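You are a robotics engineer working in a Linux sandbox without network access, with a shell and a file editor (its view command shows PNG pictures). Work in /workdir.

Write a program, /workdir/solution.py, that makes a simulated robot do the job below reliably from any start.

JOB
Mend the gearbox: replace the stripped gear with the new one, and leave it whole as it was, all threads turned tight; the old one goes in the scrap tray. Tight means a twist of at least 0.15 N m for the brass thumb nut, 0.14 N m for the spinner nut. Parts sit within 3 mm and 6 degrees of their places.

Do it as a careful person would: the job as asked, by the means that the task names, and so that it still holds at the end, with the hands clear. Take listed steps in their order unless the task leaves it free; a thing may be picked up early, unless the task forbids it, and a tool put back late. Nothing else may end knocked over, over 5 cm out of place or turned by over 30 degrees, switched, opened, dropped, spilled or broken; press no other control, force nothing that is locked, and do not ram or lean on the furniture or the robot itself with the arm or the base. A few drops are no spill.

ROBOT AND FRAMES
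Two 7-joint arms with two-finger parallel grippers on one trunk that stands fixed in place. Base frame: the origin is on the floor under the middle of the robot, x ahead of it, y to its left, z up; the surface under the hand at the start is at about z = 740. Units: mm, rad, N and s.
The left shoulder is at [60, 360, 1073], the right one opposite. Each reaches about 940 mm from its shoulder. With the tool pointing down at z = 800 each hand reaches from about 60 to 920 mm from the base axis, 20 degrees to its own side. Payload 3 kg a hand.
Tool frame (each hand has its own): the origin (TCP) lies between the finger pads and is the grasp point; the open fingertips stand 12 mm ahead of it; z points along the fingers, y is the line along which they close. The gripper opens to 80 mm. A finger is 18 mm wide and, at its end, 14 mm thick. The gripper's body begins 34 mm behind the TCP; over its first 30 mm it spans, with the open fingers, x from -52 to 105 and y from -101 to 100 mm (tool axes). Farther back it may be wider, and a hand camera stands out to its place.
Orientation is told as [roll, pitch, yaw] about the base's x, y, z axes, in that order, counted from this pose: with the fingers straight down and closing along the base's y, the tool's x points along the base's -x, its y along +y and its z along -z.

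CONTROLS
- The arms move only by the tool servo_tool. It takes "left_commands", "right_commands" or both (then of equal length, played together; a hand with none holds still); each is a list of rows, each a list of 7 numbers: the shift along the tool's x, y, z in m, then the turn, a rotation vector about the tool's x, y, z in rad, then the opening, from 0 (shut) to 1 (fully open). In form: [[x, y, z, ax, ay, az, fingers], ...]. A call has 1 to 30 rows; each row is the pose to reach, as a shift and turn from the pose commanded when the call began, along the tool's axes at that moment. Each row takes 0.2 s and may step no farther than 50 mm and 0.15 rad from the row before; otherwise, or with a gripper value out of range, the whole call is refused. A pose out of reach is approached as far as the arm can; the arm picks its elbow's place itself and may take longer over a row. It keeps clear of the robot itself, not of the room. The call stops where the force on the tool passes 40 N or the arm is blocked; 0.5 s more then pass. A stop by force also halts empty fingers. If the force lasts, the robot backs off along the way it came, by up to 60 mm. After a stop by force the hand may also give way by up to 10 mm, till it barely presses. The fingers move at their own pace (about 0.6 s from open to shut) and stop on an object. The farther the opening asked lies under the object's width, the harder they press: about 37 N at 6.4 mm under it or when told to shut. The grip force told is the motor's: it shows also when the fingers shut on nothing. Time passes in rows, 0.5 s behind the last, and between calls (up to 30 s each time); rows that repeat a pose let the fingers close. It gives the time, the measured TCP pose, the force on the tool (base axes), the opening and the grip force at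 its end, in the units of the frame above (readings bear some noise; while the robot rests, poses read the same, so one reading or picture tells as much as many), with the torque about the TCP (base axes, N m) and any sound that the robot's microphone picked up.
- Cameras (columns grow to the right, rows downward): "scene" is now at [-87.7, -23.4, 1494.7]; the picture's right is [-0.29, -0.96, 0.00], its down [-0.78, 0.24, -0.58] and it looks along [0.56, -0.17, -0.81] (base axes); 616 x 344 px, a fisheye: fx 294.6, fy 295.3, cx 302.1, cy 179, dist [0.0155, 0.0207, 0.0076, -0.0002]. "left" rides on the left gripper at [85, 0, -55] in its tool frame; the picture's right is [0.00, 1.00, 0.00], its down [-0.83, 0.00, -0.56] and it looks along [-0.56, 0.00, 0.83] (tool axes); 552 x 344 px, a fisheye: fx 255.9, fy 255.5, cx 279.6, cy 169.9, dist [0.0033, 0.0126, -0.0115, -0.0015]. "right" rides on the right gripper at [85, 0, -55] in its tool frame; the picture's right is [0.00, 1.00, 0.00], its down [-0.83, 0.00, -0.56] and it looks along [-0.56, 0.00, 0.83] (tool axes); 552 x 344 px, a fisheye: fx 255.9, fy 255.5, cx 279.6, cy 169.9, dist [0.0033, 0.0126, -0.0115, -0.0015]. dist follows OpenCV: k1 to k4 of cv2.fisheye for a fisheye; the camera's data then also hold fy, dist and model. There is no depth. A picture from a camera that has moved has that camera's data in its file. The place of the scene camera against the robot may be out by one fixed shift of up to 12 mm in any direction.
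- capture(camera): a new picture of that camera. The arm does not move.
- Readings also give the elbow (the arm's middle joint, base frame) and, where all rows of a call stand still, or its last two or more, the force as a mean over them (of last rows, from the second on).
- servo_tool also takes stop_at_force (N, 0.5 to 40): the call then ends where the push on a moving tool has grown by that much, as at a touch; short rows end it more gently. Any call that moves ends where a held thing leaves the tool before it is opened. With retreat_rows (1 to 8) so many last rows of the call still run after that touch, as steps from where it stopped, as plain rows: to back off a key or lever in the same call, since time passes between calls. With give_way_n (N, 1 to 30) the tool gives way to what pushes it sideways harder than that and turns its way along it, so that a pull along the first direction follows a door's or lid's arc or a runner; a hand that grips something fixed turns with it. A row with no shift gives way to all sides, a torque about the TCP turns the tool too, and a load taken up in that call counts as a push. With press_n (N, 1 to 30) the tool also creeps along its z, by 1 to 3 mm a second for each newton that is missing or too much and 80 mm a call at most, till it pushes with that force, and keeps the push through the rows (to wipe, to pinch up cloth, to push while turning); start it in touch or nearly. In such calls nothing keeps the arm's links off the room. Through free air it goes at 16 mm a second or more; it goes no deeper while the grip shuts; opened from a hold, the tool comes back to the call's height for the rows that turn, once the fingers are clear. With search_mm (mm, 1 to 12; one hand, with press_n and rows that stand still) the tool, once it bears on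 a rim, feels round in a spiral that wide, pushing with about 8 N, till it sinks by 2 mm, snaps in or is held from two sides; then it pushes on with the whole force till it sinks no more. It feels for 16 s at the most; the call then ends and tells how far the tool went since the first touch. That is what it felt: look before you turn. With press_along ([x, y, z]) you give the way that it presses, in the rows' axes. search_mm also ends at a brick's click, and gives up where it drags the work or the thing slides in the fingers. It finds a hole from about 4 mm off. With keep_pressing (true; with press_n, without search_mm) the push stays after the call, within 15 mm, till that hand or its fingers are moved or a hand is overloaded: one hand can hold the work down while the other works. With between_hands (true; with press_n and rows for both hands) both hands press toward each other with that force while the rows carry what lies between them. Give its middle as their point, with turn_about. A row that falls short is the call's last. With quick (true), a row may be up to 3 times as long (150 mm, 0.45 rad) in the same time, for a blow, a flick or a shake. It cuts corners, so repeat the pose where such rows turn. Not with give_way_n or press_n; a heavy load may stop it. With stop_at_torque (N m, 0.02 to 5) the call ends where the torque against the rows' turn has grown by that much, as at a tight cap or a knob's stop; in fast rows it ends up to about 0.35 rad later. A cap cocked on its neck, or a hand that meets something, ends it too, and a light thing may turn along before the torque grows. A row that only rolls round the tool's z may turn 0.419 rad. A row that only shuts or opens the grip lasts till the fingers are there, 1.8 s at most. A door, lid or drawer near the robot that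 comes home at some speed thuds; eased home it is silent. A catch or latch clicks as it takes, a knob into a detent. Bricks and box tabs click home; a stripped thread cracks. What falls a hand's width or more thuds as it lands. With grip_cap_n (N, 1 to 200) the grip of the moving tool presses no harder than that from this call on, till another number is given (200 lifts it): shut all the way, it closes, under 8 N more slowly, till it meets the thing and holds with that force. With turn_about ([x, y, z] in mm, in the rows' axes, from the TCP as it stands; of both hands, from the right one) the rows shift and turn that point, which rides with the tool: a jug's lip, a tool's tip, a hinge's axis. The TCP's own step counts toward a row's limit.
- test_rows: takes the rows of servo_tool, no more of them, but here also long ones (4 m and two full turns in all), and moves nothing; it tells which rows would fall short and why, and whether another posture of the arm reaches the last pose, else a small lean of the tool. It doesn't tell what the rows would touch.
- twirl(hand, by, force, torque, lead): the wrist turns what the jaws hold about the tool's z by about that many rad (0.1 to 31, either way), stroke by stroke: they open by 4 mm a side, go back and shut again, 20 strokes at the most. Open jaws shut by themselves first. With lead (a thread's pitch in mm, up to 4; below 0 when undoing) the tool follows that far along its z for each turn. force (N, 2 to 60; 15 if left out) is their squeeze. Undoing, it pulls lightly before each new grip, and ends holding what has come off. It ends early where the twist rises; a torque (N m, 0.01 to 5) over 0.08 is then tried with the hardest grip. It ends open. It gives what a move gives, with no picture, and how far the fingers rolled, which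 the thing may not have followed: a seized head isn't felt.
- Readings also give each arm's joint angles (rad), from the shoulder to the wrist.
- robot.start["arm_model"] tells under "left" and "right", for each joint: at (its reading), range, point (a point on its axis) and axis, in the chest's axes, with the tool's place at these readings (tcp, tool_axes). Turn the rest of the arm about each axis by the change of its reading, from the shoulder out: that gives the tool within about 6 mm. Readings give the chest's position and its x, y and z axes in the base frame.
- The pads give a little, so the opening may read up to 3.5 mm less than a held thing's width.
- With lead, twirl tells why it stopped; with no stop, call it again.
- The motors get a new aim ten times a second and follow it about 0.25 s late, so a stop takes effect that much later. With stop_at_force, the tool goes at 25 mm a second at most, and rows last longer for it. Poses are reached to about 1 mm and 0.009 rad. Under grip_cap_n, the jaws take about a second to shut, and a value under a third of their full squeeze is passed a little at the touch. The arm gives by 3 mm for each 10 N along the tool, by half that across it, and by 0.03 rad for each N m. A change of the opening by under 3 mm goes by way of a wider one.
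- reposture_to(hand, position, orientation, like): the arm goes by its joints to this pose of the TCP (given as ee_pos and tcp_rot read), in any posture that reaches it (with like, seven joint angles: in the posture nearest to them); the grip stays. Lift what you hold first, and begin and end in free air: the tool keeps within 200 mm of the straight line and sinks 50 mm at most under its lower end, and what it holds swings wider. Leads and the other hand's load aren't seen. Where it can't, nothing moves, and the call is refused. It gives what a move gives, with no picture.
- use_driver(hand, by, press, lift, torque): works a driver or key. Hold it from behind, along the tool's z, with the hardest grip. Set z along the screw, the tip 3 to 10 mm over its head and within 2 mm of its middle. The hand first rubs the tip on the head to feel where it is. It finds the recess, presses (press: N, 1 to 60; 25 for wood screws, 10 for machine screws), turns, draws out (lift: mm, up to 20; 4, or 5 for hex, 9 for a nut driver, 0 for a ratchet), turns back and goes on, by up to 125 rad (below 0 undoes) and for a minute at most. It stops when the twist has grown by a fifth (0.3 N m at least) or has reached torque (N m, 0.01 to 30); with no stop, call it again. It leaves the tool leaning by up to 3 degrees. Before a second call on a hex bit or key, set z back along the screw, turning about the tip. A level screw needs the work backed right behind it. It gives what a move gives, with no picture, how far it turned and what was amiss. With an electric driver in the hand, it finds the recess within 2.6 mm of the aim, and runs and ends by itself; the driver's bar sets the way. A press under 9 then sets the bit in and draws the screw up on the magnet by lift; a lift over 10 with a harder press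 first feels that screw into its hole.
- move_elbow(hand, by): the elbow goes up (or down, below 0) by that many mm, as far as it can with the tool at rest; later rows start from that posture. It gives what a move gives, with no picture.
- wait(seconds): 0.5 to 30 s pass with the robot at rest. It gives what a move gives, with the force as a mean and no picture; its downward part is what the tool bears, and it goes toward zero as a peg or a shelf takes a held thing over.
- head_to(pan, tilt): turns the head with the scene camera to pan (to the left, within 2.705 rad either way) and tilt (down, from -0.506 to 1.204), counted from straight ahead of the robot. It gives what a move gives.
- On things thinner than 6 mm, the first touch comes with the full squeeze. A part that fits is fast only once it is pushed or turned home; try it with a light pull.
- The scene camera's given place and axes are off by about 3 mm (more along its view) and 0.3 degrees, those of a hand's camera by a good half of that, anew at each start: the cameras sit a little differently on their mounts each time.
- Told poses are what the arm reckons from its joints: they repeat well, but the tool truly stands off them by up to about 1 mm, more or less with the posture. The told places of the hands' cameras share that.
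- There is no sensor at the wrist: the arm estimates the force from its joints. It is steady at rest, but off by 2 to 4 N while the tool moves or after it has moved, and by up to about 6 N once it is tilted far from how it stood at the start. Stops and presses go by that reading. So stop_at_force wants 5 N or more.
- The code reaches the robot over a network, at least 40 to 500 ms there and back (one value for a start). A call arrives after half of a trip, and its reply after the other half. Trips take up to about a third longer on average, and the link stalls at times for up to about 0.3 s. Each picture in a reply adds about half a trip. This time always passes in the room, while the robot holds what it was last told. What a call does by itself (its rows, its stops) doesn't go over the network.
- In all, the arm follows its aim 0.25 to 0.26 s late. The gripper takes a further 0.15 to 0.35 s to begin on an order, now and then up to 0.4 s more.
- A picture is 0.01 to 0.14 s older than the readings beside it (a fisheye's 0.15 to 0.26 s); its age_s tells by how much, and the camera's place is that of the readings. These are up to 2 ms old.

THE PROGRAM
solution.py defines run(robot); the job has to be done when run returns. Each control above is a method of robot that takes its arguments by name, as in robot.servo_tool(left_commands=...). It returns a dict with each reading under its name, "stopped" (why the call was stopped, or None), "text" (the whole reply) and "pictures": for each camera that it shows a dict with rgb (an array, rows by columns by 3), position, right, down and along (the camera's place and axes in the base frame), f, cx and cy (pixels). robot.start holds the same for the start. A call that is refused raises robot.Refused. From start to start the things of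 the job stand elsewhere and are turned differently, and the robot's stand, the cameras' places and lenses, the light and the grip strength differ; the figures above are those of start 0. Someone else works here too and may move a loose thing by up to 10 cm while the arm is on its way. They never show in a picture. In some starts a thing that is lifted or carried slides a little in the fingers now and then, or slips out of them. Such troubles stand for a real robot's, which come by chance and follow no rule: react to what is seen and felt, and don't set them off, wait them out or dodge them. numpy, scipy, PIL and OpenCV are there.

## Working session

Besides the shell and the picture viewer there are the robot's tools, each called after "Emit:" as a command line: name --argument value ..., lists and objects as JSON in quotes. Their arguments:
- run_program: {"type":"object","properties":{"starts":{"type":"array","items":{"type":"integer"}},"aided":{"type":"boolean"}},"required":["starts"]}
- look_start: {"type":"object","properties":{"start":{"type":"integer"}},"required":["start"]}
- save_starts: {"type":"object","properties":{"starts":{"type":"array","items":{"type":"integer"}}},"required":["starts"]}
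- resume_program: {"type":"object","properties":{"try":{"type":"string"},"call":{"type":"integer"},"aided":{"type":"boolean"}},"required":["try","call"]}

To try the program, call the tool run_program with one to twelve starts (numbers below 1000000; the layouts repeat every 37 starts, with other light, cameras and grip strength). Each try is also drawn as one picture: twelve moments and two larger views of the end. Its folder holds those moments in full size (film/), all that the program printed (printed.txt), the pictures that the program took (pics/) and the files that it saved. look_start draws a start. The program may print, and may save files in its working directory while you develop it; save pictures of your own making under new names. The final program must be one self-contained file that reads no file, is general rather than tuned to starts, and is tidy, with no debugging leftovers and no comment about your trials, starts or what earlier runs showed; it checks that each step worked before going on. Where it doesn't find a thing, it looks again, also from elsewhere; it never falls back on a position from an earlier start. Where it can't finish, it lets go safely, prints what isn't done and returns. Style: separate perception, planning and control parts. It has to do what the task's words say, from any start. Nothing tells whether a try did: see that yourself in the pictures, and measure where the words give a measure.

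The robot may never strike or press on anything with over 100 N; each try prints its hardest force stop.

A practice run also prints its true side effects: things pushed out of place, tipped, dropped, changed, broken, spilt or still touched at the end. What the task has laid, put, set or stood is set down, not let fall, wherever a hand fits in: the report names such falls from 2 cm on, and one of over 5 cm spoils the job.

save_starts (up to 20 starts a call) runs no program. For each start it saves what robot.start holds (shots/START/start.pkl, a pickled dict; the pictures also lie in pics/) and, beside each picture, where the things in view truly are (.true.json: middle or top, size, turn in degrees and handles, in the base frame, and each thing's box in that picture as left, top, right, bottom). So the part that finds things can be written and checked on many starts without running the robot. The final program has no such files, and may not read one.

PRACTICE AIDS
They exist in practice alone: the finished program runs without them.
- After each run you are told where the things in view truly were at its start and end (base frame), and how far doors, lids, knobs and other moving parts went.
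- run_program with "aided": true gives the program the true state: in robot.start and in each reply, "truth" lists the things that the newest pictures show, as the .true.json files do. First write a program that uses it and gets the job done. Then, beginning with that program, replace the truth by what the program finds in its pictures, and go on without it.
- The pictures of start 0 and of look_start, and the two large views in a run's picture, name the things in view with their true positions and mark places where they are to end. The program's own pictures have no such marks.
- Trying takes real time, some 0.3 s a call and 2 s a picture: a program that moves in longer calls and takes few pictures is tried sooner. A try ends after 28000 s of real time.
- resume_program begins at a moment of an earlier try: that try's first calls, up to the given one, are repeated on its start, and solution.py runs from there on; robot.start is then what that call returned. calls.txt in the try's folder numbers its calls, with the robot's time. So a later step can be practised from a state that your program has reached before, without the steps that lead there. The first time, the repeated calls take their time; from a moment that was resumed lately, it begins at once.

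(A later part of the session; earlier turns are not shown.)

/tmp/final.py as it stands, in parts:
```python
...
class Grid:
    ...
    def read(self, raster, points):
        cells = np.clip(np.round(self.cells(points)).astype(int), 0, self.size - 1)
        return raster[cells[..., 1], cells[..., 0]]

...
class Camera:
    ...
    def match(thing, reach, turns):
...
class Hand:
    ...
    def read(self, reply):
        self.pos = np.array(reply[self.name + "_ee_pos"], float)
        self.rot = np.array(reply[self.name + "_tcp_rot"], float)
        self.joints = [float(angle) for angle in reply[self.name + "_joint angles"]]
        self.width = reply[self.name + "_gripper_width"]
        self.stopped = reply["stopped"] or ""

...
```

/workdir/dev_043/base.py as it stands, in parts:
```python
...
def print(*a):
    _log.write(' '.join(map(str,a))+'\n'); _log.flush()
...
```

```bash
cd /workdir && cat dev/p_job.py
```

```text
# ----------------------------------------------------------------------------------------
# The job
# ----------------------------------------------------------------------------------------

ATTEMPTS = 8
LANDING_LEVELS = (TABLE + 7, DECK + 4, NUT.seat, PROPELLER.seat)
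NUDGES = [np.zeros(2)] + [size * heading(k * QUARTER + size) for size in (0.9, 1.8) for k in range(4)]


class Bench:
    """What is known of the bench, and the looking that keeps it up to date."""

    def __init__(self, hands):
        self.hands = hands
        self.things = {}
        self.doubtful = set()       # parts that may have fallen or toppled since they were last held
        self.misses = Counter()     # grips in a row that came to nothing
        self.mat = self.table = self.leaflets = BENCH.blank() > 0

    def note(self, thing):
        self.things[thing.kind.part] = thing
        return thing

    def terrain(self, *without):
        return Terrain([thing for kind, thing in self.things.items() if kind not in without], self.leaflets)

    def others(self, sought):
        """The things that may hide the sought one or pass for it."""
        return [thing for kind, thing in self.things.items() if kind is not sought
                and (kind.width or kind is STAND or (kind, sought) == (TRAY, GUARD))]

    def use(self, arm):
        """The hand of this arm, ready for work and with the other one out of its way."""
        other, hand = sorted(self.hands, key=lambda hand: hand.arm == arm)
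        other.travel(other.arm.rest())
        hand.unwind()
        return hand

    def look(self, hand, pose):
        """A view of the table from the pose, or from as near it as the hand gets."""
        with suppress(Stopped):
            hand.travel(pose, None if hand.load else FULL_OPENING)
        view = hand.look()
        view.confine(self.table)
        return view

    def survey(self):
        """Find the gearbox, the tray, the new gear and the parts board from high up."""
        views, found, sought = [], {}, (TRAY, GUARD, NEW_GEAR, BOARD)
        for shift in ((0, 0), (-130, 0), (30, 130), (-60, 260)):
            for hand in self.hands:
                hand.travel(hand.arm.lookout(*shift), FULL_OPENING)
                views.append(hand.look())
            for kind in [kind for kind in sought if kind not in found]:
                guess = Thing(kind, at((700, 0), GUARD.seat if kind is GUARD else TABLE))
                likeness, thing = best(view.find(guess, 750, found.values()) for view in views)
                if likeness > GOOD_LIKENESS:
                    found[kind] = thing
            if len(found) == len(sought):
                break
        for kind in (TRAY, GUARD, NEW_GEAR):
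            if kind not in found:
                raise Lost(f"the {kind.name} is nowhere to be seen")
        self.things = found
        self.note_gearbox(found[GUARD].pos, found[GUARD].yaw)
        self.mat = find_mat(views)
        self.leaflets = find_leaflets(views, self.mat, self.things.values())
        self.table = (hull_of(self.mat) > 0) & (Terrain([], self.leaflets).heights <= TABLE)

    def note_gearbox(self, xy, yaw):
        """Note the gearbox with all its parts. Its y points to the robot."""
        stand = self.note(Thing(STAND, at(xy, TABLE), QUARTER + wrap(yaw - QUARTER, np.pi)))
        for part in (*STRIP_ORDER, OLD_GEAR):
            self.note(seated(part, stand))

    def measure_gearbox(self, hand):
        """Place the gearbox by its thumb nuts, seen slantwise. Their spacing tells how far off they are."""
        stand = self.things[STAND]
        for back, height in ((115, 210), (90, 195), (140, 250)):
            hand.travel(Pose(stand.point(0, back, height), stand.yaw - QUARTER), FULL_OPENING)
            view = hand.look()
            likenesses, nuts = zip(*(view.find(self.things[nut], 35) for nut in NUTS))
            span, middle = nuts[0].pos - nuts[1].pos, (nuts[0].pos + nuts[1].pos) / 2
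            scale = 2 * STUD_OFFSET / max(np.linalg.norm(span), 1)
            if min(likenesses) > FAIR_LIKENESS and abs(scale - 1) < 0.05:
                return self.note_gearbox(view.eye + scale * (middle - view.eye), np.arctan2(span[1], span[0]))
        raise Trouble("the gearbox cannot be made out from close by")

    def spot(self, view, kind, reach):
        """Look for the thing, upright, in the view and note its place; tells whether it was there."""
        last = self.things[kind]
        likeness, thing = view.find(last, reach, self.others(kind))
        if likeness < GOOD_LIKENESS:
            return False
        if kind.width and distance(thing.pos, last.pos) > 8:
            supports = {BOARD, TRAY} & self.things.keys()
            for support in supports:
                self.spot(view, support, 130)
            settled = Terrain(map(self.things.get, supports), BENCH.blank()).settled(thing)
            _, thing = view.find(settled, 30, self.others(kind))
        self.note(view.centred_on_holes(thing) if kind.holes else thing)
        return True

    def track_down(self, hand, view, part, reach, unchecked):
        """Take a close look at whatever in the view might be the part; tells whether it was found."""
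        last, others, terrain = self.things[part], self.others(part), self.terrain(part)
        matches = []
        for z in LANDING_LEVELS:
            guess = Thing(part, at(last.pos, z), last.yaw)
            showing = view.flatten(view.evidence(guess, others) > 0, BENCH, z + part.level) > 0
            allowed = unchecked & grown(showing, 9) & grown(np.abs(terrain.heights - z) < 12, 12)
            for _ in range(4 if z < DECK else 1):
                matches.append(view.find(guess, reach, others, allowed))
                allowed &= ~BENCH.within(1.5 * part.radius, matches[-1][1].pos)
        for likeness, guess in sorted(matches, key=lambda match: -match[0]):
            if likeness > FAINT_LIKENESS and BENCH.read(unchecked, guess.pos):
                if self.examine(hand, guess, terrain):
                    return True
                unchecked &= ~BENCH.within(12, guess.pos)
        return False

    def examine(self, hand, guess, terrain):
        """Look at the part from three sides and note how it lies; tells whether it was there."""
        part = guess.kind
        views = [self.look(hand, pose) for pose in slant_viewpoints(hand.arm, guess, terrain)]
        likeness, thing = recognise(views, [*terrain.ledges(guess)] or [(guess, self.table)], self.others(part))
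        if likeness < (CLOSE_LIKENESS if part.colour == "grey" else GOOD_LIKENESS):
            return False
        flat = terrain.settled(thing)
        if (abs(thing.slope) > 0.04 or abs(thing.pos[2] - flat.pos[2]) > 4 or thing.pos[2] > TABLE + 20
                or part is GUARD and not terrain.is_level_under(thing)):
            thing = replace(thing, kind=thing.kind.askew())
        elif not part.round:
            thing = flat
        self.doubtful.add(part)
        self.note(thing)
        return True

    def locate(self, hand, kind):
        """Find the thing where it was last known or around there."""
        unchecked = self.table.copy()
        for pose, reach in viewpoints(hand.arm, self.things[kind], self.terrain(kind)):
            view = self.look(hand, pose)
            if (kind not in self.doubtful and self.spot(view, kind, reach)
                    or kind.width and self.track_down(hand, view, kind, reach + 130, unchecked)):
                return self.things[kind]
        raise Lost(f"the {kind.name} is nowhere to be seen")

    def is_in_place(self, hand, kind):
        """Whether the hand's camera sees the thing where it was."""
        last = self.things[kind]
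        likeness, thing = hand.look().find(last, 15, self.others(kind))
        return likeness > GOOD_LIKENESS and distance(thing.point(60), last.point(60)) < 8

    def free_place(self, hand, part, holds, near, allowed=True):
        """A place on the mat for the part that suits the holds, checked by a look from above."""
        terrain = self.terrain(part)
        for _ in range(6):
            thing = plan_free_place(part, holds, near, self.mat & allowed, terrain)
            above = Pose(at(thing.pos, TRAVEL_HEIGHT), hand.arm.azimuth(thing.pos))
            hand.travel(plan_look(hand.arm, above, self.terrain()))
            view = hand.look()
            movable = pieces_of(other for other in self.things.values() if other.kind.width)
            news = view.on_bench(view.seen & ~view.covered_by(movable)) & BENCH.within(150, thing.pos)
            self.mat = np.where(news, find_mat([view]), self.mat)
            if free_room(part, thing.pos, thing.yaw, self.mat, terrain) > 6:
                return thing
        raise Trouble(f"there is no free place for the {part.name}")

    def take_up(self, hand, thing):
        """Count the thing as held from now on."""
        hand.load = Load(thing, hand.aim.at_height(hand.pos[2]))
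        del self.things[thing.kind.part]
        self.misses[thing.kind.part] = 0
        if thing.kind.upright:
            self.doubtful.discard(thing.kind.part)

    def carry(self, hand, goal):
        """Take what the hand holds to above the goal."""
        hand.fly(plan_carry(hand.arm, hand.load, hand.aim, goal, self.things[STAND], self.terrain()), step=35)


class Gearbox:
    """Where the parts sit in the gearbox, and how a hand gets them off and on."""

    def __init__(self, hand, bench):
        self.hand, self.bench = hand, bench
        self.stand, self.studs = bench.things[STAND], {}
        self.mounted = {*STRIP_ORDER, OLD_GEAR}

    def seat(self, part):
        """The part at its place, by what the hand has felt of the shaft and the studs."""
        thing = seated(part, self.stand)
        xy, yaw = self.studs.get(part, thing.pos[:2]), thing.yaw
        if part is GUARD and len(self.studs) == 2:
            span = self.studs[NUTS[0]] - self.studs[NUTS[1]]
            xy, yaw = np.mean([xy, *self.studs.values()], axis=0), np.arctan2(span[1], span[0])
        thing = Thing(part, at(xy, part.seat), yaw)
        return replace(thing, yaw=self.hand.arm.easy_yaw(thing))

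    def seat_pose(self, part):
        thing = self.seat(part)
        return grip_pose(thing, thing.yaw)

    def mount(self, part):
        self.mounted.add(part)
        self.bench.note(self.seat(part))

    def stroke(self, part, xy):
        """The yaws between which the wrist works a nut, and how far the nut travels meanwhile."""
        low, high = self.hand.arm.yaw_range(xy, outward=3.0)
        return low, high, part.pitch * (high - low) / (2 * np.pi)

    def close_on(self, part, pose):
        hand = self.hand
        hand.travel(pose.at_height(max(pose.pos[2], part.seat + part.height) + 28), part.width + FINGER_ROOM)
        if hand.feel_down(pose.pos[2], slow_from=pose.pos[2] + 3) and hand.pos[2] > pose.pos[2] + 3:
            raise Missed(f"something is in the way of the {part.name}")
        hand.grip(part)

    def detach(self, part):
        """Get the part into the fingers and free of its thread or nearly off the shaft."""
        hand, pose = self.hand, self.seat_pose(part)
        if part.pitch:
            self.unscrew(part, pose)
        else:
            self.close_on(part, pose)
        underside = hand.pos[2] - part.grip + 1 if part.pitch else part.seat
        self.mounted.discard(part)
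        self.bench.take_up(hand, Thing(part, at(self.seat(part).pos, underside), hand.aim.yaw))
        if not part.pitch:
            hand.move(hand.aim.over(hand.pos).at_height(SHAFT_TOP + hand.load.hang(hand.aim) - 6), step=6)

    def unscrew(self, part, pose):
        """Undo the nut stroke by stroke, until it follows a light pull."""
        hand, home, centres = self.hand, pose.pos[2], []
        low, high, lead = self.stroke(part, pose.pos)
        self.close_on(part, replace(pose, yaw=low + QUARTER))
        hand.grip(part, Pose(at(hand.pos, home), low))
        hand.move(hand.aim.over(hand.pos))
        for stroke in range(1, int(part.thread / lead) + 10):
            centres.append(hand.pos[:2])
            hand.move(Pose(at(np.mean(centres[-4:], axis=0), hand.pos[2] + lead), high))
            if hand.pulls_free():
                break
            centres.append(hand.pos[:2])
            hand.grip(part, Pose(at(hand.aim.pos, home + min(stroke * lead, part.thread)), low))
        else:
            hand.release(part)
            raise Trouble(f"the {part.name} does not come off")
        if len(centres) > 6 and part is SPINNER:
            self.stand = replace(self.stand, pos=at(np.mean(centres, axis=0), TABLE))
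        elif len(centres) > 6:
            self.studs[part] = np.mean(centres, axis=0)

    def attach(self, part):
        """Put the part in the fingers onto its place and see that it is home."""
        pose = self.seat_pose(part).at_height(part.seat + self.hand.load.hang(self.hand.aim))
        if part.pitch:
            self.start_thread(part, pose)
            self.screw_home(part)
        else:
            self.slide_on(part, pose)
        self.press_home(part)
        if part is PROPELLER:
            self.line_up(part)

    def slide_on(self, part, pose):
        """Lower the part over the shaft, jiggling it wherever it catches."""
        hand, home, jiggles = self.hand, pose.pos[2], 0
        self.bench.carry(hand, pose)
        for attempt, nudge in enumerate(NUDGES[1:] + NUDGES):
            hand.feel_down(home - 4)
            height = hand.pos[2] - home
            jiggles += height < 11
            if height < 1.5 or jiggles > 4:
                hand.release(part)
                return self.mount(part)
            if height < 11:
                turn = (0.07 if part.round else 0.012) * (-1) ** attempt * (1 + attempt // 2 % 2)
                pressed = hand.aim.shifted(-2.5 * UP)
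                hand.follow([pressed.turned(share * turn) for share in (0, 0.5, 1, 1, part.round)])
                hand.move(hand.aim.at_height(hand.pos[2] + 1))
            else:
                hand.move(hand.aim.shifted(2 * UP))
                hand.move(hand.aim.over(pose.pos[:2] + nudge))
        hand.move(hand.aim.over(pose.pos).at_height(SHAFT_TOP + home - part.seat + 3), step=6)
        raise Mishap(f"the {part.name} does not go over the shaft")

    def press_home(self, part):
        """Press lightly on the part's top, which also tells how high it sits."""
        hand = self.hand
        touch = part.seat + part.height + FINGERTIP
        hand.move(hand.aim.at_height(touch + 14), step=15)
        hand.move(hand.aim, opening=0 if part.pitch else 10)
        if not hand.feel_down(touch - 5) or abs(hand.pos[2] - touch) > 2.5:
            raise Mishap(f"the {part.name} does not sit on its seat")

    def line_up(self, part):
        """A part held by its hub can twist in the fingers; if it has, turn it back on the shaft."""
        hand, bench, pose = self.hand, self.bench, self.seat_pose(part)
        above = plan_look(hand.arm, pose.shifted(at(20 * heading(pose.yaw), 100)), bench.terrain())
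< truncated lines 305-315 >
..."
        hand, mouth = self.hand, pose.pos[2] + part.thread
        low, high, lead = self.stroke(part, pose.pos)
        self.bench.carry(hand, replace(pose, yaw=high))
        for nudge in NUDGES[:5]:
            if nudge.any():
                hand.move(Pose(at(pose.pos[:2] + nudge, hand.aim.pos[2]), high))
            hand.feel_down(mouth - 4)
            hand.move(hand.aim.shifted(-PRESS * UP))
            hand.move(replace(hand.aim, yaw=low).shifted(-lead * UP))
            if not hand.pulls_free():
                return self.mount(part)
        raise Mishap(f"the {part.name} does not take the thread")

    def screw_home(self, part):
        """Turn until the pads slip on the nut, then have the wrist confirm the twist."""
        hand, seat, stalls = self.hand, self.seat_pose(part), 0
        low, high, lead = self.stroke(part, seat.pos)
        for stroke in range(1, int(part.thread / lead) + 10):
            pose = seat.shifted(max(part.thread - stroke * lead, 0) * UP)
            hand.grip(part, replace(pose, yaw=high))
            start = hand.pos[2]
            # Aimed a little high, the hand sinks only while the thread draws it down.
            hand.move(replace(pose, yaw=low).at_height(start + 0.6))
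            stalls = stalls + 1 if hand.pos[2] > start else 0
            if stalls >= 2 or stroke * lead > part.thread + 1:
                hand.grip(part, replace(pose, yaw=(low + high) / 2))
                if hand.twirl(part, part.torque + 0.03):
                    return hand.release(part)
        hand.release(part)
        raise Mishap(f"the {part.name} does not get tight")


class Job:
    """The steps of the repair. Each can be begun anew from wherever its part has got to."""

    def __init__(self, robot):
        self.hands = [Hand(robot, "left"), Hand(robot, "right")]
        self.bench = Bench(self.hands)
        self.worker = self.gearbox = None
        self.steps = ([(f"take off the {part.name}", self.strip, part) for part in STRIP_ORDER]
                      + [("put the stripped gear in the scrap tray", self.scrap, OLD_GEAR)]
                      + [(f"fit the {part.name}", self.fit, part) for part in BUILD_ORDER]
                      + [("see that the stripped gear is still in the tray", self.scrap, OLD_GEAR)])

    def mend(self):
        bench = self.bench
        bench.survey()
        self.hands.sort(key=lambda hand: distance(hand.arm.shoulder, bench.things[STAND].pos))
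        self.worker = bench.use(self.hands[0].arm)
        if BOARD in bench.things:
            bench.locate(self.worker, BOARD)
        bench.measure_gearbox(self.worker)
        self.gearbox = Gearbox(self.worker, bench)
        while self.steps:
            self.persist(*self.steps[0][1:])
            self.steps.pop(0)

    def persist(self, step, part):
        """Run the step until it has worked."""
        for _ in range(ATTEMPTS):
            try:
                for hand in self.hands:
                    hand.unclasp()
                    if hand.load:
                        self.put_away(hand)
                return step(part)
            except Mishap as mishap:
                print(f"{mishap}; trying again")
                self.note_mishap(part, mishap)
        raise Trouble(f"the {part.name} gave trouble {ATTEMPTS} times")

    def note_mishap(self, part, mishap):
        """A part that slipped near the gearbox is felt for on its seat before it is looked for."""
        if isinstance(mishap, Slipped):
            fallen = self.bench.note(mishap.thing)
            self.bench.doubtful.add(fallen.kind)
            if fallen.kind is part and distance(fallen.pos, self.gearbox.seat(part).pos) < PORCH + 30:
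                self.gearbox.mounted.add(part)
        elif isinstance(mishap, Missed) and part in self.bench.doubtful:
            self.gearbox.mounted.discard(part)
        self.bench.doubtful.add(part)

    def strip(self, part):
        try:
            self.take(part, [Hold(self.worker.arm)])
        except Lost as trouble:
            print(f"{trouble}; leaving it until the gearbox is bare")
        else:
            self.put_away(self.worker)

    def fit(self, part):
        if part in self.gearbox.mounted:
            self.strip(part)
        wanted = [Hold(self.worker.arm, centred=part.round)]
        self.take(part, wanted)
        if self.worker.load.kind.astray:        # it may sit askew in the fingers
            self.put_away(self.worker)
            self.take(part, wanted)
        self.gearbox.attach(part)

    def scrap(self, part):
        bench = self.bench
        if part not in self.gearbox.mounted and self.is_scrapped(part):
            return
        tray, terrain = bench.locate(self.nearest_hand(TRAY), TRAY), bench.terrain(part)
        wanted = [hold for hold in ways_to_hold(part, self.arms) if plan_tray_place(hold, part, tray, terrain)]
        if not wanted:
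            raise Lost("neither hand reaches into the scrap tray")
        hold = self.take(part, wanted)
        if not self.lay_on(TRAY, hold, plan_tray_place):
            raise Mishap("the scrap tray is no longer where this hand can get at it")
        if not self.is_scrapped(part):
            raise Mishap("the stripped gear stands outside the scrap tray")

    def is_scrapped(self, part):
        hand = self.nearest_hand(part)
        gear = self.bench.locate(hand, part)
        return in_tray(gear, self.bench.locate(hand, TRAY))

    @property
    def arms(self):
        return [hand.arm for hand in self.hands]

    def nearest_hand(self, kind):
        """The hand to look for the thing with: the working one, unless the thing is beyond it."""
        place, arm = self.bench.things[kind].pos, self.worker.arm
        if distance(place, arm.shoulder) > ARM_LENGTH + 100:
            arm = min(self.arms, key=lambda arm: distance(place, arm.shoulder))
        return self.bench.use(arm)

    def take(self, part, wanted):
        """Get the part, upright, into one of the wanted holds, if need be by way of places on the mat."""
        bench, mounted = self.bench, self.gearbox.mounted
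        for _ in range(ATTEMPTS):
            if part in mounted:
                thing, hold = self.gearbox.seat(part), Hold(self.worker.arm, centred=part.round)
            else:
                thing, hold = self.get_at(part, wanted)
            hand, upright = bench.use(hold.arm), hold.righting(thing.kind.lean)
            served = next((other for other in wanted if hold.serves_as(other)), None)
            served = served if thing.kind.upright or thing.kind.roll and not hold.pitch else None
            place = None if served else bench.free_place(hand, part, [upright, hold, wanted[0]], thing.pos)
            if part in mounted:
                self.gearbox.detach(part)
            elif not self.pick_up(hand, hold, thing):
                continue
            if thing.kind.roll and not hold.pitch:
                self.turn_over(hand)
            if served:
                return served
            self.set_down(hand, upright, place)
        raise Lost(f"the {part.name} cannot be got into the hand that needs it")

    def get_at(self, part, wanted):
        """The part as it lies and a hold for it. One that is hemmed in or eludes the grip is freed first."""
        bench = self.bench
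        for _ in range(ATTEMPTS):
            thing, terrain = bench.locate(self.nearest_hand(part), part), bench.terrain(part)
            pick = plan_pick(self.arms, wanted, thing, terrain)
            drag = (not pick or bench.misses[part] > 1) and self.drag_for(thing, terrain)
            if drag:
                self.slide(*drag)
            elif pick:
                return pick
            else:
                self.make_room(thing)
        raise Lost(f"the {part.name} cannot be got into the open")

    def drag_for(self, thing, terrain):
        return plan_drag(self.arms, thing, self.bench.things[STAND], self.bench.table, terrain)

    def slide(self, arm, poses, result):
        bench, part = self.bench, result.kind.part
        bench.doubtful.add(part)
        bench.use(arm).drag(poses)
        bench.note(result)
        bench.misses[part] = 0

    def make_room(self, thing):
        """Move a loose part that is in the way well clear of the thing."""
        bench, reach = self.bench, thing.kind.radius + 110
        loose = [part for part, other in bench.things.items()
                 if part.width and other is not thing and part not in self.gearbox.mounted
                 and distance(other.pos, thing.pos) < reach
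                 and plan_pick(self.arms, [], other, bench.terrain(part))]
        if not loose:
            raise Lost(f"neither hand can get at the {thing.kind.name}")

        def rank(part):
            terrain = bench.terrain(part, thing.kind.part)
            helps = plan_pick(self.arms, [], thing, terrain) or self.drag_for(thing, terrain)
            return not helps, distance(bench.things[part].pos, thing.pos)

        part = min(loose, key=rank)
        hold = self.take(part, ways_to_hold(part, self.arms))
        hand, away = bench.use(hold.arm), ~BENCH.within(reach, thing.pos)
        self.set_down(hand, hold, bench.free_place(hand, part, [hold], hand.pos, away))

    def pick_up(self, hand, hold, thing):
        """Grip the thing; tells whether it was still there at a last close look."""
        bench, kind, terrain = self.bench, thing.kind, self.bench.terrain(thing.kind.part)
        pose, opening = plan_grip(hold, thing, terrain), kind.width + FINGER_ROOM
        if not hold.pitch and not kind.astray:
            closer = pose.shifted(at((20 - kind.offset) * heading(pose.yaw), 100))
            view, examined = bench.look(hand, plan_look(hand.arm, closer, terrain)), kind in bench.doubtful
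            if not bench.spot(view, kind, 8 if examined else 130) and not examined:
                bench.doubtful.add(kind)
                return False
            if distance(bench.things[kind].pos, thing.pos) > 8 and not examined:
                return False
            thing = bench.things[kind]
            pose = plan_grip(hold, thing, terrain) or pose
        above = pose.at_height(max(pose.pos[2], thing.pos[2] + kind.height + FINGERTIP) + 22)
        is_lined_up = hand.aim.pitch == pose.pitch and abs(hand.aim.yaw - pose.yaw) < 0.2
        if is_lined_up and distance(hand.pos, pose.pos) < 30:
            hand.fly([hand.aim.over(pose.pos)], opening)
            hand.fly([above], step=30)
        else:
            hand.travel(above, opening)
        bench.doubtful.add(kind.part)
        bench.misses[kind.part] += 1
        if hand.feel_down(pose.pos[2], slow_from=pose.pos[2] + 3):
            if hand.pos[2] > pose.pos[2] + 3:
                raise Missed(f"something is in the way of the {kind.name}")
            hand.move(hand.aim.shifted(0.8 * UP))
        hand.grip(kind)
        if hold.centred:
            hand.grip(kind, hand.aim.turned(hold.sweep))
        bench.take_up(hand, thing)
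        return True

    def turn_over(self, hand):
        """Roll the propeller about its length: the other hand turns it by a blade while this one lets go."""
        helper = next(other for other in self.hands if other is not hand)
        showing, approach, turned = plan_turnover(hand.arm)
        self.bench.carry(hand, showing)
        hand.fly([showing])
        helper.fly(approach[:1], opening=40)
        helper.fly(approach[1:], step=15)
        helper.move(helper.aim, opening=0)
        load, hand.load = hand.load, None
        hand.play([(hand.aim, 50)])
        helper.play([(pose, 0) for pose in helper.aim.line_to(turned)])
        hand.play([(hand.aim, 0)])
        hand.load = replace(load, thing=replace(load.thing, kind=PROPELLER.askew()))
        helper.move(helper.aim, opening=40)
        helper.follow([helper.aim.over(approach[1].pos), *approach[1::-1], helper.arm.rest()])
        hand.move(hand.aim)

    def hover(self, hand, hold, thing):
        """Carry what the hand holds to above where it is to stand as this thing."""
        pose = plan_grip(hold, thing, self.bench.terrain())
        if pose is None:
            raise Mishap(f"the hand has no room to set the {thing.kind.name} down")
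        self.bench.carry(hand, pose)

    def lower(self, hand, thing):
        """Lower what the hand holds until it rests, and let go."""
        kind = hand.load.kind
        floor = self.bench.terrain().lowest(hand.aim, kind.width)
        rest = max(thing.pos[2] + hand.load.hang(hand.aim), floor)
        if not hand.feel_down(floor - 20, slow_from=rest + 12) or hand.pos[2] > rest + 20:
            raise Mishap(f"the {kind.name} does not come to rest as it should")
        self.bench.note(replace(thing, yaw=hand.load.yaw(hand.aim)))
        hand.release(kind)

    def set_down(self, hand, hold, thing):
        self.hover(hand, hold, thing)
        self.lower(hand, thing)

    def lay_on(self, support, hold, plan_place):
        """Set the load down at its planned place on the support; tells whether there was one."""
        bench, hand = self.bench, self.bench.use(hold.arm)
        for located in (False, True):
            thing = plan_place(hold, hand.load.kind.part, bench.things[support], bench.terrain())
            if thing is None:
                return False
            self.hover(hand, hold, thing)
            if located or bench.is_in_place(hand, support):
                break
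            try:
                bench.locate(hand, support)
            except Lost:
                return False
        self.lower(hand, thing)
        return True

    def put_away(self, hand):
        """Lay what the hand holds on the parts board, or else on the mat."""
        load = hand.load
        hold = Hold(hand.arm, hand.aim.pitch, turn=load.pose.yaw - load.thing.yaw)
        has_slot = load.kind.upright and load.kind.part in BOARD_SLOTS and BOARD in self.bench.things
        if not (has_slot and self.lay_on(BOARD, hold, plan_slot)):
            self.set_down(hand, hold, self.bench.free_place(hand, load.kind.part, [hold], hand.pos))

    def withdraw(self):
        """Set down whatever is still held and take the hands away."""
        for hand in self.hands:
            try:
                if hand.load:
                    self.put_away(hand)
            except Trouble as trouble:
                print(trouble)
                if hand.load and hand.feel_down(TABLE):
                    hand.release(hand.load.kind)
            hand.unclasp()
            hand.travel(hand.arm.rest())


def run(robot):
    job = Job(robot)
    for stage in (job.mend, job.withdraw):
        try:
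            stage()
        except (Trouble, robot.Refused) as trouble:
            print(f"Stopped: {trouble}.")
    if job.steps:
        print("Not done: " + "; ".join(name for name, _, _ in job.steps) + ".")
    else:
        print("The gearbox is mended and the stripped gear is in the scrap tray.")
```

```bash
cd /workdir && cat dev/p_ctrl.py
```

```text
# ----------------------------------------------------------------------------------------
# Control
# ----------------------------------------------------------------------------------------

MAX_STEPS = 29
ELBOW_SWING = 1.25
STRAIGHT_ELBOW, BENT_ELBOW = 0.6, 1.0
PRESS = 1.5     # the arm gives by 0.3 mm a newton, so aiming this far too low presses with 5 N


class Hand:
    """One arm with its gripper and camera. It keeps the commanded pose and the last readings."""

    def __init__(self, robot, name):
        self.robot, self.name = robot, name
        shoulder = np.add(robot.start["chest position"], robot.start["arm_model"][name]["point"][0])
        self.arm = Arm(1 if name == "left" else -1, tuple(shoulder))
        self.read(robot.start)
        self.adopt_reading()
        self.easy_joints = self.joints
        self.opening = min(self.width, FULL_OPENING)
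        self.camera = self.load = None

    def read(self, reply):
        self.pos = np.array(reply[self.name + "_ee_pos"], float)
        self.rot = np.array(reply[self.name + "_tcp_rot"], float)
        self.joints = [float(angle) for angle in reply[self.name + "_joint angles"]]
        self.width = reply[self.name + "_gripper_width"]
        self.stopped = reply["stopped"] or ""

    def adopt_reading(self):
        roll, pitch = np.where(np.abs(self.rot[:2]) > 0.03, self.rot[:2], 0.0)
        self.aim = Pose(self.pos, self.arm.nearest_yaw(self.pos, self.rot[2]), pitch, roll)
        self.drifted = None

    def look(self):
        picture = self.robot.capture(camera=self.name)["pictures"][self.name]
        self.camera = self.camera or Camera(picture, self.width)
        hiding = [self.aim.to_base(box(*ranges)) for ranges in finger_boxes(self.width)]
        return self.camera.view(picture, hiding + (self.load.pieces(self.aim) if self.load else []))

    def stray_turn(self):
        """The turn from the aim to the measured pose."""
        return Rotation.from_matrix(Pose(self.pos, *self.rot[::-1]).axes @ self.aim.axes.T).as_rotvec()

    def note_drift(self):
        """Rows are relative, so small errors add up. In free air the readings show them."""
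        half_turn = Rotation.from_rotvec(self.stray_turn() / 2).as_matrix()
        self.drifted = (self.aim.pos + self.pos) / 2, half_turn @ self.aim.axes

    def rows(self, steps):
        """The steps as rows of a call, led by one that takes out any drift."""
        origin, axes = self.drifted or (self.aim.pos, self.aim.axes)
        rows, turn = [], np.zeros(3)
        for pose, opening in [(self.aim, self.opening)] * bool(self.drifted) + steps:
            nearest = Rotation.from_matrix(axes.T @ pose.axes).as_rotvec()
            angle = max(np.linalg.norm(nearest), 1e-9)
            turn = min((nearest * (1 + 2 * np.pi * k / angle) for k in (0, -1, 1)),
                       key=lambda option: np.linalg.norm(option - turn))
            shift = axes.T @ (pose.pos - origin) / 1000
            rows.append([float(v) for v in (*shift, *turn, opening / FULL_OPENING)])
        return rows

    def play(self, steps, **options):
        """Go through the steps, each a pose and an opening; tells whether they ran to their end."""
        for first in range(0, len(steps), MAX_STEPS):
            self.servo(steps[first:first + MAX_STEPS], **options)
            if self.stopped:
                return False
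        return True

    def servo(self, steps, **options):
        self.read(self.robot.servo_tool(**{self.name + "_commands": self.rows(steps)}, **options))
        (self.aim, self.opening), self.drifted = steps[-1], None
        touched = "stop_at_force" in options and "force" in self.stopped
        if touched:
            self.aim = self.aim.at_height(self.pos[2])
        if np.linalg.norm(self.pos - self.aim.pos) > 8 or np.linalg.norm(self.stray_turn()) > 0.07:
            self.stopped, touched = self.stopped or "it fell short", False
        if self.stopped and not touched:
            self.adopt_reading()
        if self.load:
            self.check_load()

    def check_load(self):
        stopped, load = self.stopped, self.load
        if "left the tool" in stopped:
            self.read(self.robot.wait(seconds=1))
            self.stopped = stopped
        caught = "limit" in stopped and distance(self.pos, load.pose.pos) < 5
        if self.width < EMPTY_GRIP or caught:
            self.release(load.kind)
            raise Slipped(Thing(load.kind.part, at(self.pos, TABLE), load.yaw(self.aim)))

    def follow(self, poses, opening=None, step=40.0):
        """Go from pose to pose along straight lines."""
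        opening = self.opening if opening is None else opening
        steps = [(pose, opening) for start, end in zip([self.aim, *poses], poses)
                 for pose in start.line_to(end, step)]
        if not self.play(steps):
            raise Stopped(f"the {self.name} hand was stopped: {self.stopped}")

    def move(self, pose, opening=None, step=40.0):
        self.follow([pose], opening, step)

    def fly(self, poses, opening=None, step=40.0):
        """Follow the poses through free air."""
        try:
            self.follow(poses, opening, step)
        except Stopped:
            self.bend_elbow()
            raise
        self.note_drift()

    def travel(self, pose, opening=None):
        """Go to the pose over the top of all that stands on the bench."""
        start, goal = self.arm.aloft(self.aim), self.arm.aloft(pose)
        if distance(start.pos, goal.pos) > 1 or any(start.angles != goal.angles):
            if self.aim.pos[2] < TRAVEL_HEIGHT - 1:
                self.fly([start], step=30)
            if start.leans or goal.leans:
                pivot = self.arm.turning_place(start, goal)
                self.fly([start.over(pivot), goal.over(pivot)], opening)
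            self.fly([goal], opening)
        if np.linalg.norm(self.aim.pos - pose.pos) > 0.01 or opening not in (None, self.opening):
            self.fly([pose], opening, step=30)

    def unwind(self):
        """Bring back an elbow that has swung round, as that narrows what the wrist can do."""
        if abs(self.joints[2]) > ELBOW_SWING and not self.load:
            self.travel(self.arm.lookout())
            self.reposture(self.aim, self.easy_joints)

    def bend_elbow(self):
        """Free an elbow that has gone straight, as moves of the tool may not get it out of there."""
        if self.joints[3] < STRAIGHT_ELBOW:
            with suppress(Stopped):
                self.move(self.arm.aloft(self.aim))
            self.reposture(self.arm.drawn_in(self.aim, 30), [*self.joints[:3], BENT_ELBOW, *self.joints[4:]])

    def reposture(self, pose, like):
        with suppress(self.robot.Refused):
            self.read(self.robot.reposture_to(hand=self.name, position=pose.pos.tolist(), like=like,
                                              orientation=wrap(pose.angles[::-1]).tolist()))
            self.adopt_reading()

    def sink(self, z, step, force):
        """Sink towards the height z until the force is felt; tells whether it got there."""
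        steps = [(pose, self.opening) for pose in self.aim.line_to(self.aim.at_height(z), step)]
        return self.play(steps, stop_at_force=force)

    def feel_down(self, z, slow_from=None):
        """Sink towards the height z; tells whether something was met on the way.

        The force estimate is noisy, so a stop counts only if a second push gains nothing.
        """
        if slow_from is not None and self.aim.pos[2] > slow_from:
            self.sink(slow_from, step=5, force=9)
        for _ in range(8):
            if self.sink(z, step=2.5, force=6):
                if self.pos[2] < z + 1.2:
                    return False
                break
            stop = self.pos[2]
            self.play([(self.aim.at_height(stop - PRESS - 0.3), self.opening)])
            if self.stopped or self.pos[2] > stop - 0.7:
                break
        self.play([(self.aim.at_height(self.pos[2]), self.opening)])
        return True

    def pulls_free(self):
        """Whether what the fingers are shut on follows a light pull."""
        start = self.pos[2]
        self.move(self.aim.at_height(start + 3))
        return self.pos[2] > start + 1.5

    def drag(self, poses):
        """Put the fingertips on what lies under the first pose and slide it along, pressing lightly."""
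        top = poses[0].pos[2]
        self.travel(poses[0].at_height(top + 25), DRAG_OPENING)
        if self.feel_down(top - 20):
            steps = [(pose.at_height(self.pos[2]), DRAG_OPENING) for pose in poses for _ in range(2)]
            self.servo(steps, press_n=9, press_along=[float(v) for v in -UP @ self.aim.axes])
            self.adopt_reading()
        self.move(self.aim.shifted(10 * UP))

    def spans(self, part):
        return part.width - part.slack < self.width < part.width + 1.5

    def grip(self, part, pose=None):
        """Shut on the part; given a pose close by, open a little and go there first."""
        self.load, steps = None, []
        if pose:
            steps = [(p, part.width + 9) for p in [self.aim, *self.aim.line_to(pose), pose]]
        self.play(steps + [(pose or self.aim, 0.0)])
        if not self.spans(part):
            self.play([(self.aim, 0.0)] * 3)
        if self.stopped or not self.spans(part):
            self.release(part)
            raise Missed(f"the fingers did not close on the {part.name}")

    def release(self, part):
        self.load = None
        self.play([(self.aim, part.width + FINGER_ROOM)])

    def unclasp(self):
        """Let go of anything that the fingers are shut on without carrying it."""
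        if not self.load and self.opening == 0:
            self.play([(self.aim, min(self.width + FINGER_ROOM, FULL_OPENING))])

    def twirl(self, part, torque):
        """Turn the nut on a little; tells whether the twist rose to the torque."""
        self.read(self.robot.twirl(hand=self.name, by=2, force=60, torque=torque, lead=part.pitch))
        self.adopt_reading()
        self.opening = self.width
        return "rose to the torque" in self.stopped
```

```bash
cd /workdir && cat > /tmp/pf.py <<'E'
import re,glob,numpy as np
rows=[]
for f in sorted(glob.glob('runs/04[134]_*/log.txt')):
    L=open(f).read().splitlines()
    prev=None
    for i,l in enumerate(L):
        m=re.match(r'\s*([\d.]+) #(\d+) (\S+) ([lr]) \[\s*([-\d.]+)\s+([-\d.]+)\s+([-\d.]+)\s*\].*? F \[([-\d.]+), ([-\d.]+), ([-\d.]+)\]',l)
        if not m: continue
        cur=(float(m[1]),m[3],float(m[7]),float(m[10]))
        if cur[1].startswith('pulls_free') and prev:
            rows.append((f.split('/')[1],cur[0],cur[1],round(cur[2]-prev[2],2),cur[3],prev[3]))
        prev=cur
import collections
for key in ('unscrew','start_thread'):
    r=[x for x in rows if key in x[2]]
    print(key,len(r))
    h=collections.Counter(round(x[3]*5)/5 for x in r)
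    print(sorted(h.items()))
    for x in r:
        if 0.45<x[3]<1.9: print('  ',x)
E
python3 /tmp/pf.py
```

```text
unscrew 982
[(0.0, 853), (0.2, 1), (0.4, 4), (0.6, 1), (0.8, 1), (1.0, 2), (1.2, 9), (1.4, 1), (1.6, 9), (1.8, 7), (2.0, 17), (2.2, 4), (2.4, 16), (2.6, 2), (2.8, 17), (3.0, 11), (3.2, 18), (3.4, 3), (3.6, 6)]
   ('041_start197', 224.7, 'pulls_free<unscrew<detach', 1.4, -1.7, -0.5)
   ('041_start197', 232.6, 'pulls_free<unscrew<detach', 1.2, -1.1, 0.0)
   ('041_start197', 240.8, 'pulls_free<unscrew<detach', 1.1, -2.5, 1.2)
   ('041_start197', 248.9, 'pulls_free<unscrew<detach', 1.0, -1.9, 0.1)
   ('041_start197', 257.1, 'pulls_free<unscrew<detach', 1.2, -2.1, 1.0)
   ('041_start197', 264.9, 'pulls_free<unscrew<detach', 1.7, -2.2, 0.4)
   ('041_start202', 227.4, 'pulls_free<unscrew<detach', 1.6, -1.4, 1.7)
   ('041_start206', 356.9, 'pulls_free<unscrew<detach', 1.8, -3.9, 0.3)
   ('041_start211', 102.6, 'pulls_free<unscrew<detach', 1.8, -2.1, 2.8)
   ('043_start27', 434.6, 'pulls_free<unscrew<detach', 1.8, -1.1, 0.9)
   ('043_start27', 689.1, 'pulls_free<unscrew<detach', 1.7, -1.5, -0.5)
   ('043_start64', 119.0, 'pulls_free<unscrew<detach', 1.5, 0.1, 1.7)
   ('043_start64', 713.8, 'pulls_free<unscrew<detach', 1.6, -1.0, 2.2)
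   ('043_start68', 522.4, 'pulls_free<unscrew<detach', 1.2, -1.3, 0.1)
   ('043_start69', 225.3, 'pulls_free<unscrew<detach', 1.8, -0.7, 1.0)
   ('043_start70', 691.1, 'pulls_free<unscrew<detach', 1.6, 0.9, 0.8)
   ('043_start71', 920.7, 'pulls_free<unscrew<detach', 1.8, -0.7, -0.3)
   ('044_start44', 325.2, 'pulls_free<unscrew<detach', 1.5, -1.5, 1.3)
   ('044_start46', 231.4, 'pulls_free<unscrew<detach', 1.8, -2.8, -0.5)
   ('044_start48', 227.0, 'pulls_free<unscrew<detach', 1.8, -2.3, -0.5)
   ('044_start49', 420.4, 'pulls_free<unscrew<detach', 1.7, 0.6, 0.7)
   ('044_start52', 429.0, 'pulls_free<unscrew<detach', 1.6, 0.0, 3.6)
   ('044_start54', 234.5, 'pulls_free<unscrew<detach', 1.0, 0.9, 2.8)
   ('044_start54', 242.6, 'pulls_free<unscrew<detach', 1.2, -2.5, -0.6)
   ('044_start54', 251.3, 'pulls_free<unscrew<detach', 0.6, -0.5, 3.6)
   ('044_start54', 259.6, 'pulls_free<unscrew<detach', 1.1, -1.7, 2.5)
   ('044_start54', 268.6, 'pulls_free<unscrew<detach', 1.3, -0.5, 1.6)
   ('044_start54', 276.8, 'pulls_free<unscrew<detach', 0.9, -2.2, 2.4)
   ('044_start54', 285.3, 'pulls_free<unscrew<detach', 1.2, -1.9, 3.1)
   ('044_start54', 294.2, 'pulls_free<unscrew<detach', 0.5, -2.5, 0.8)
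   ('044_start54', 303.0, 'pulls_free<unscrew<detach', 0.5, -1.2, 4.7)
   ('044_start54', 311.8, 'pulls_free<unscrew<detach', 1.1, -1.2, 2.0)
start_thread 99
[(0.0, 98), (4.4, 1)]
```

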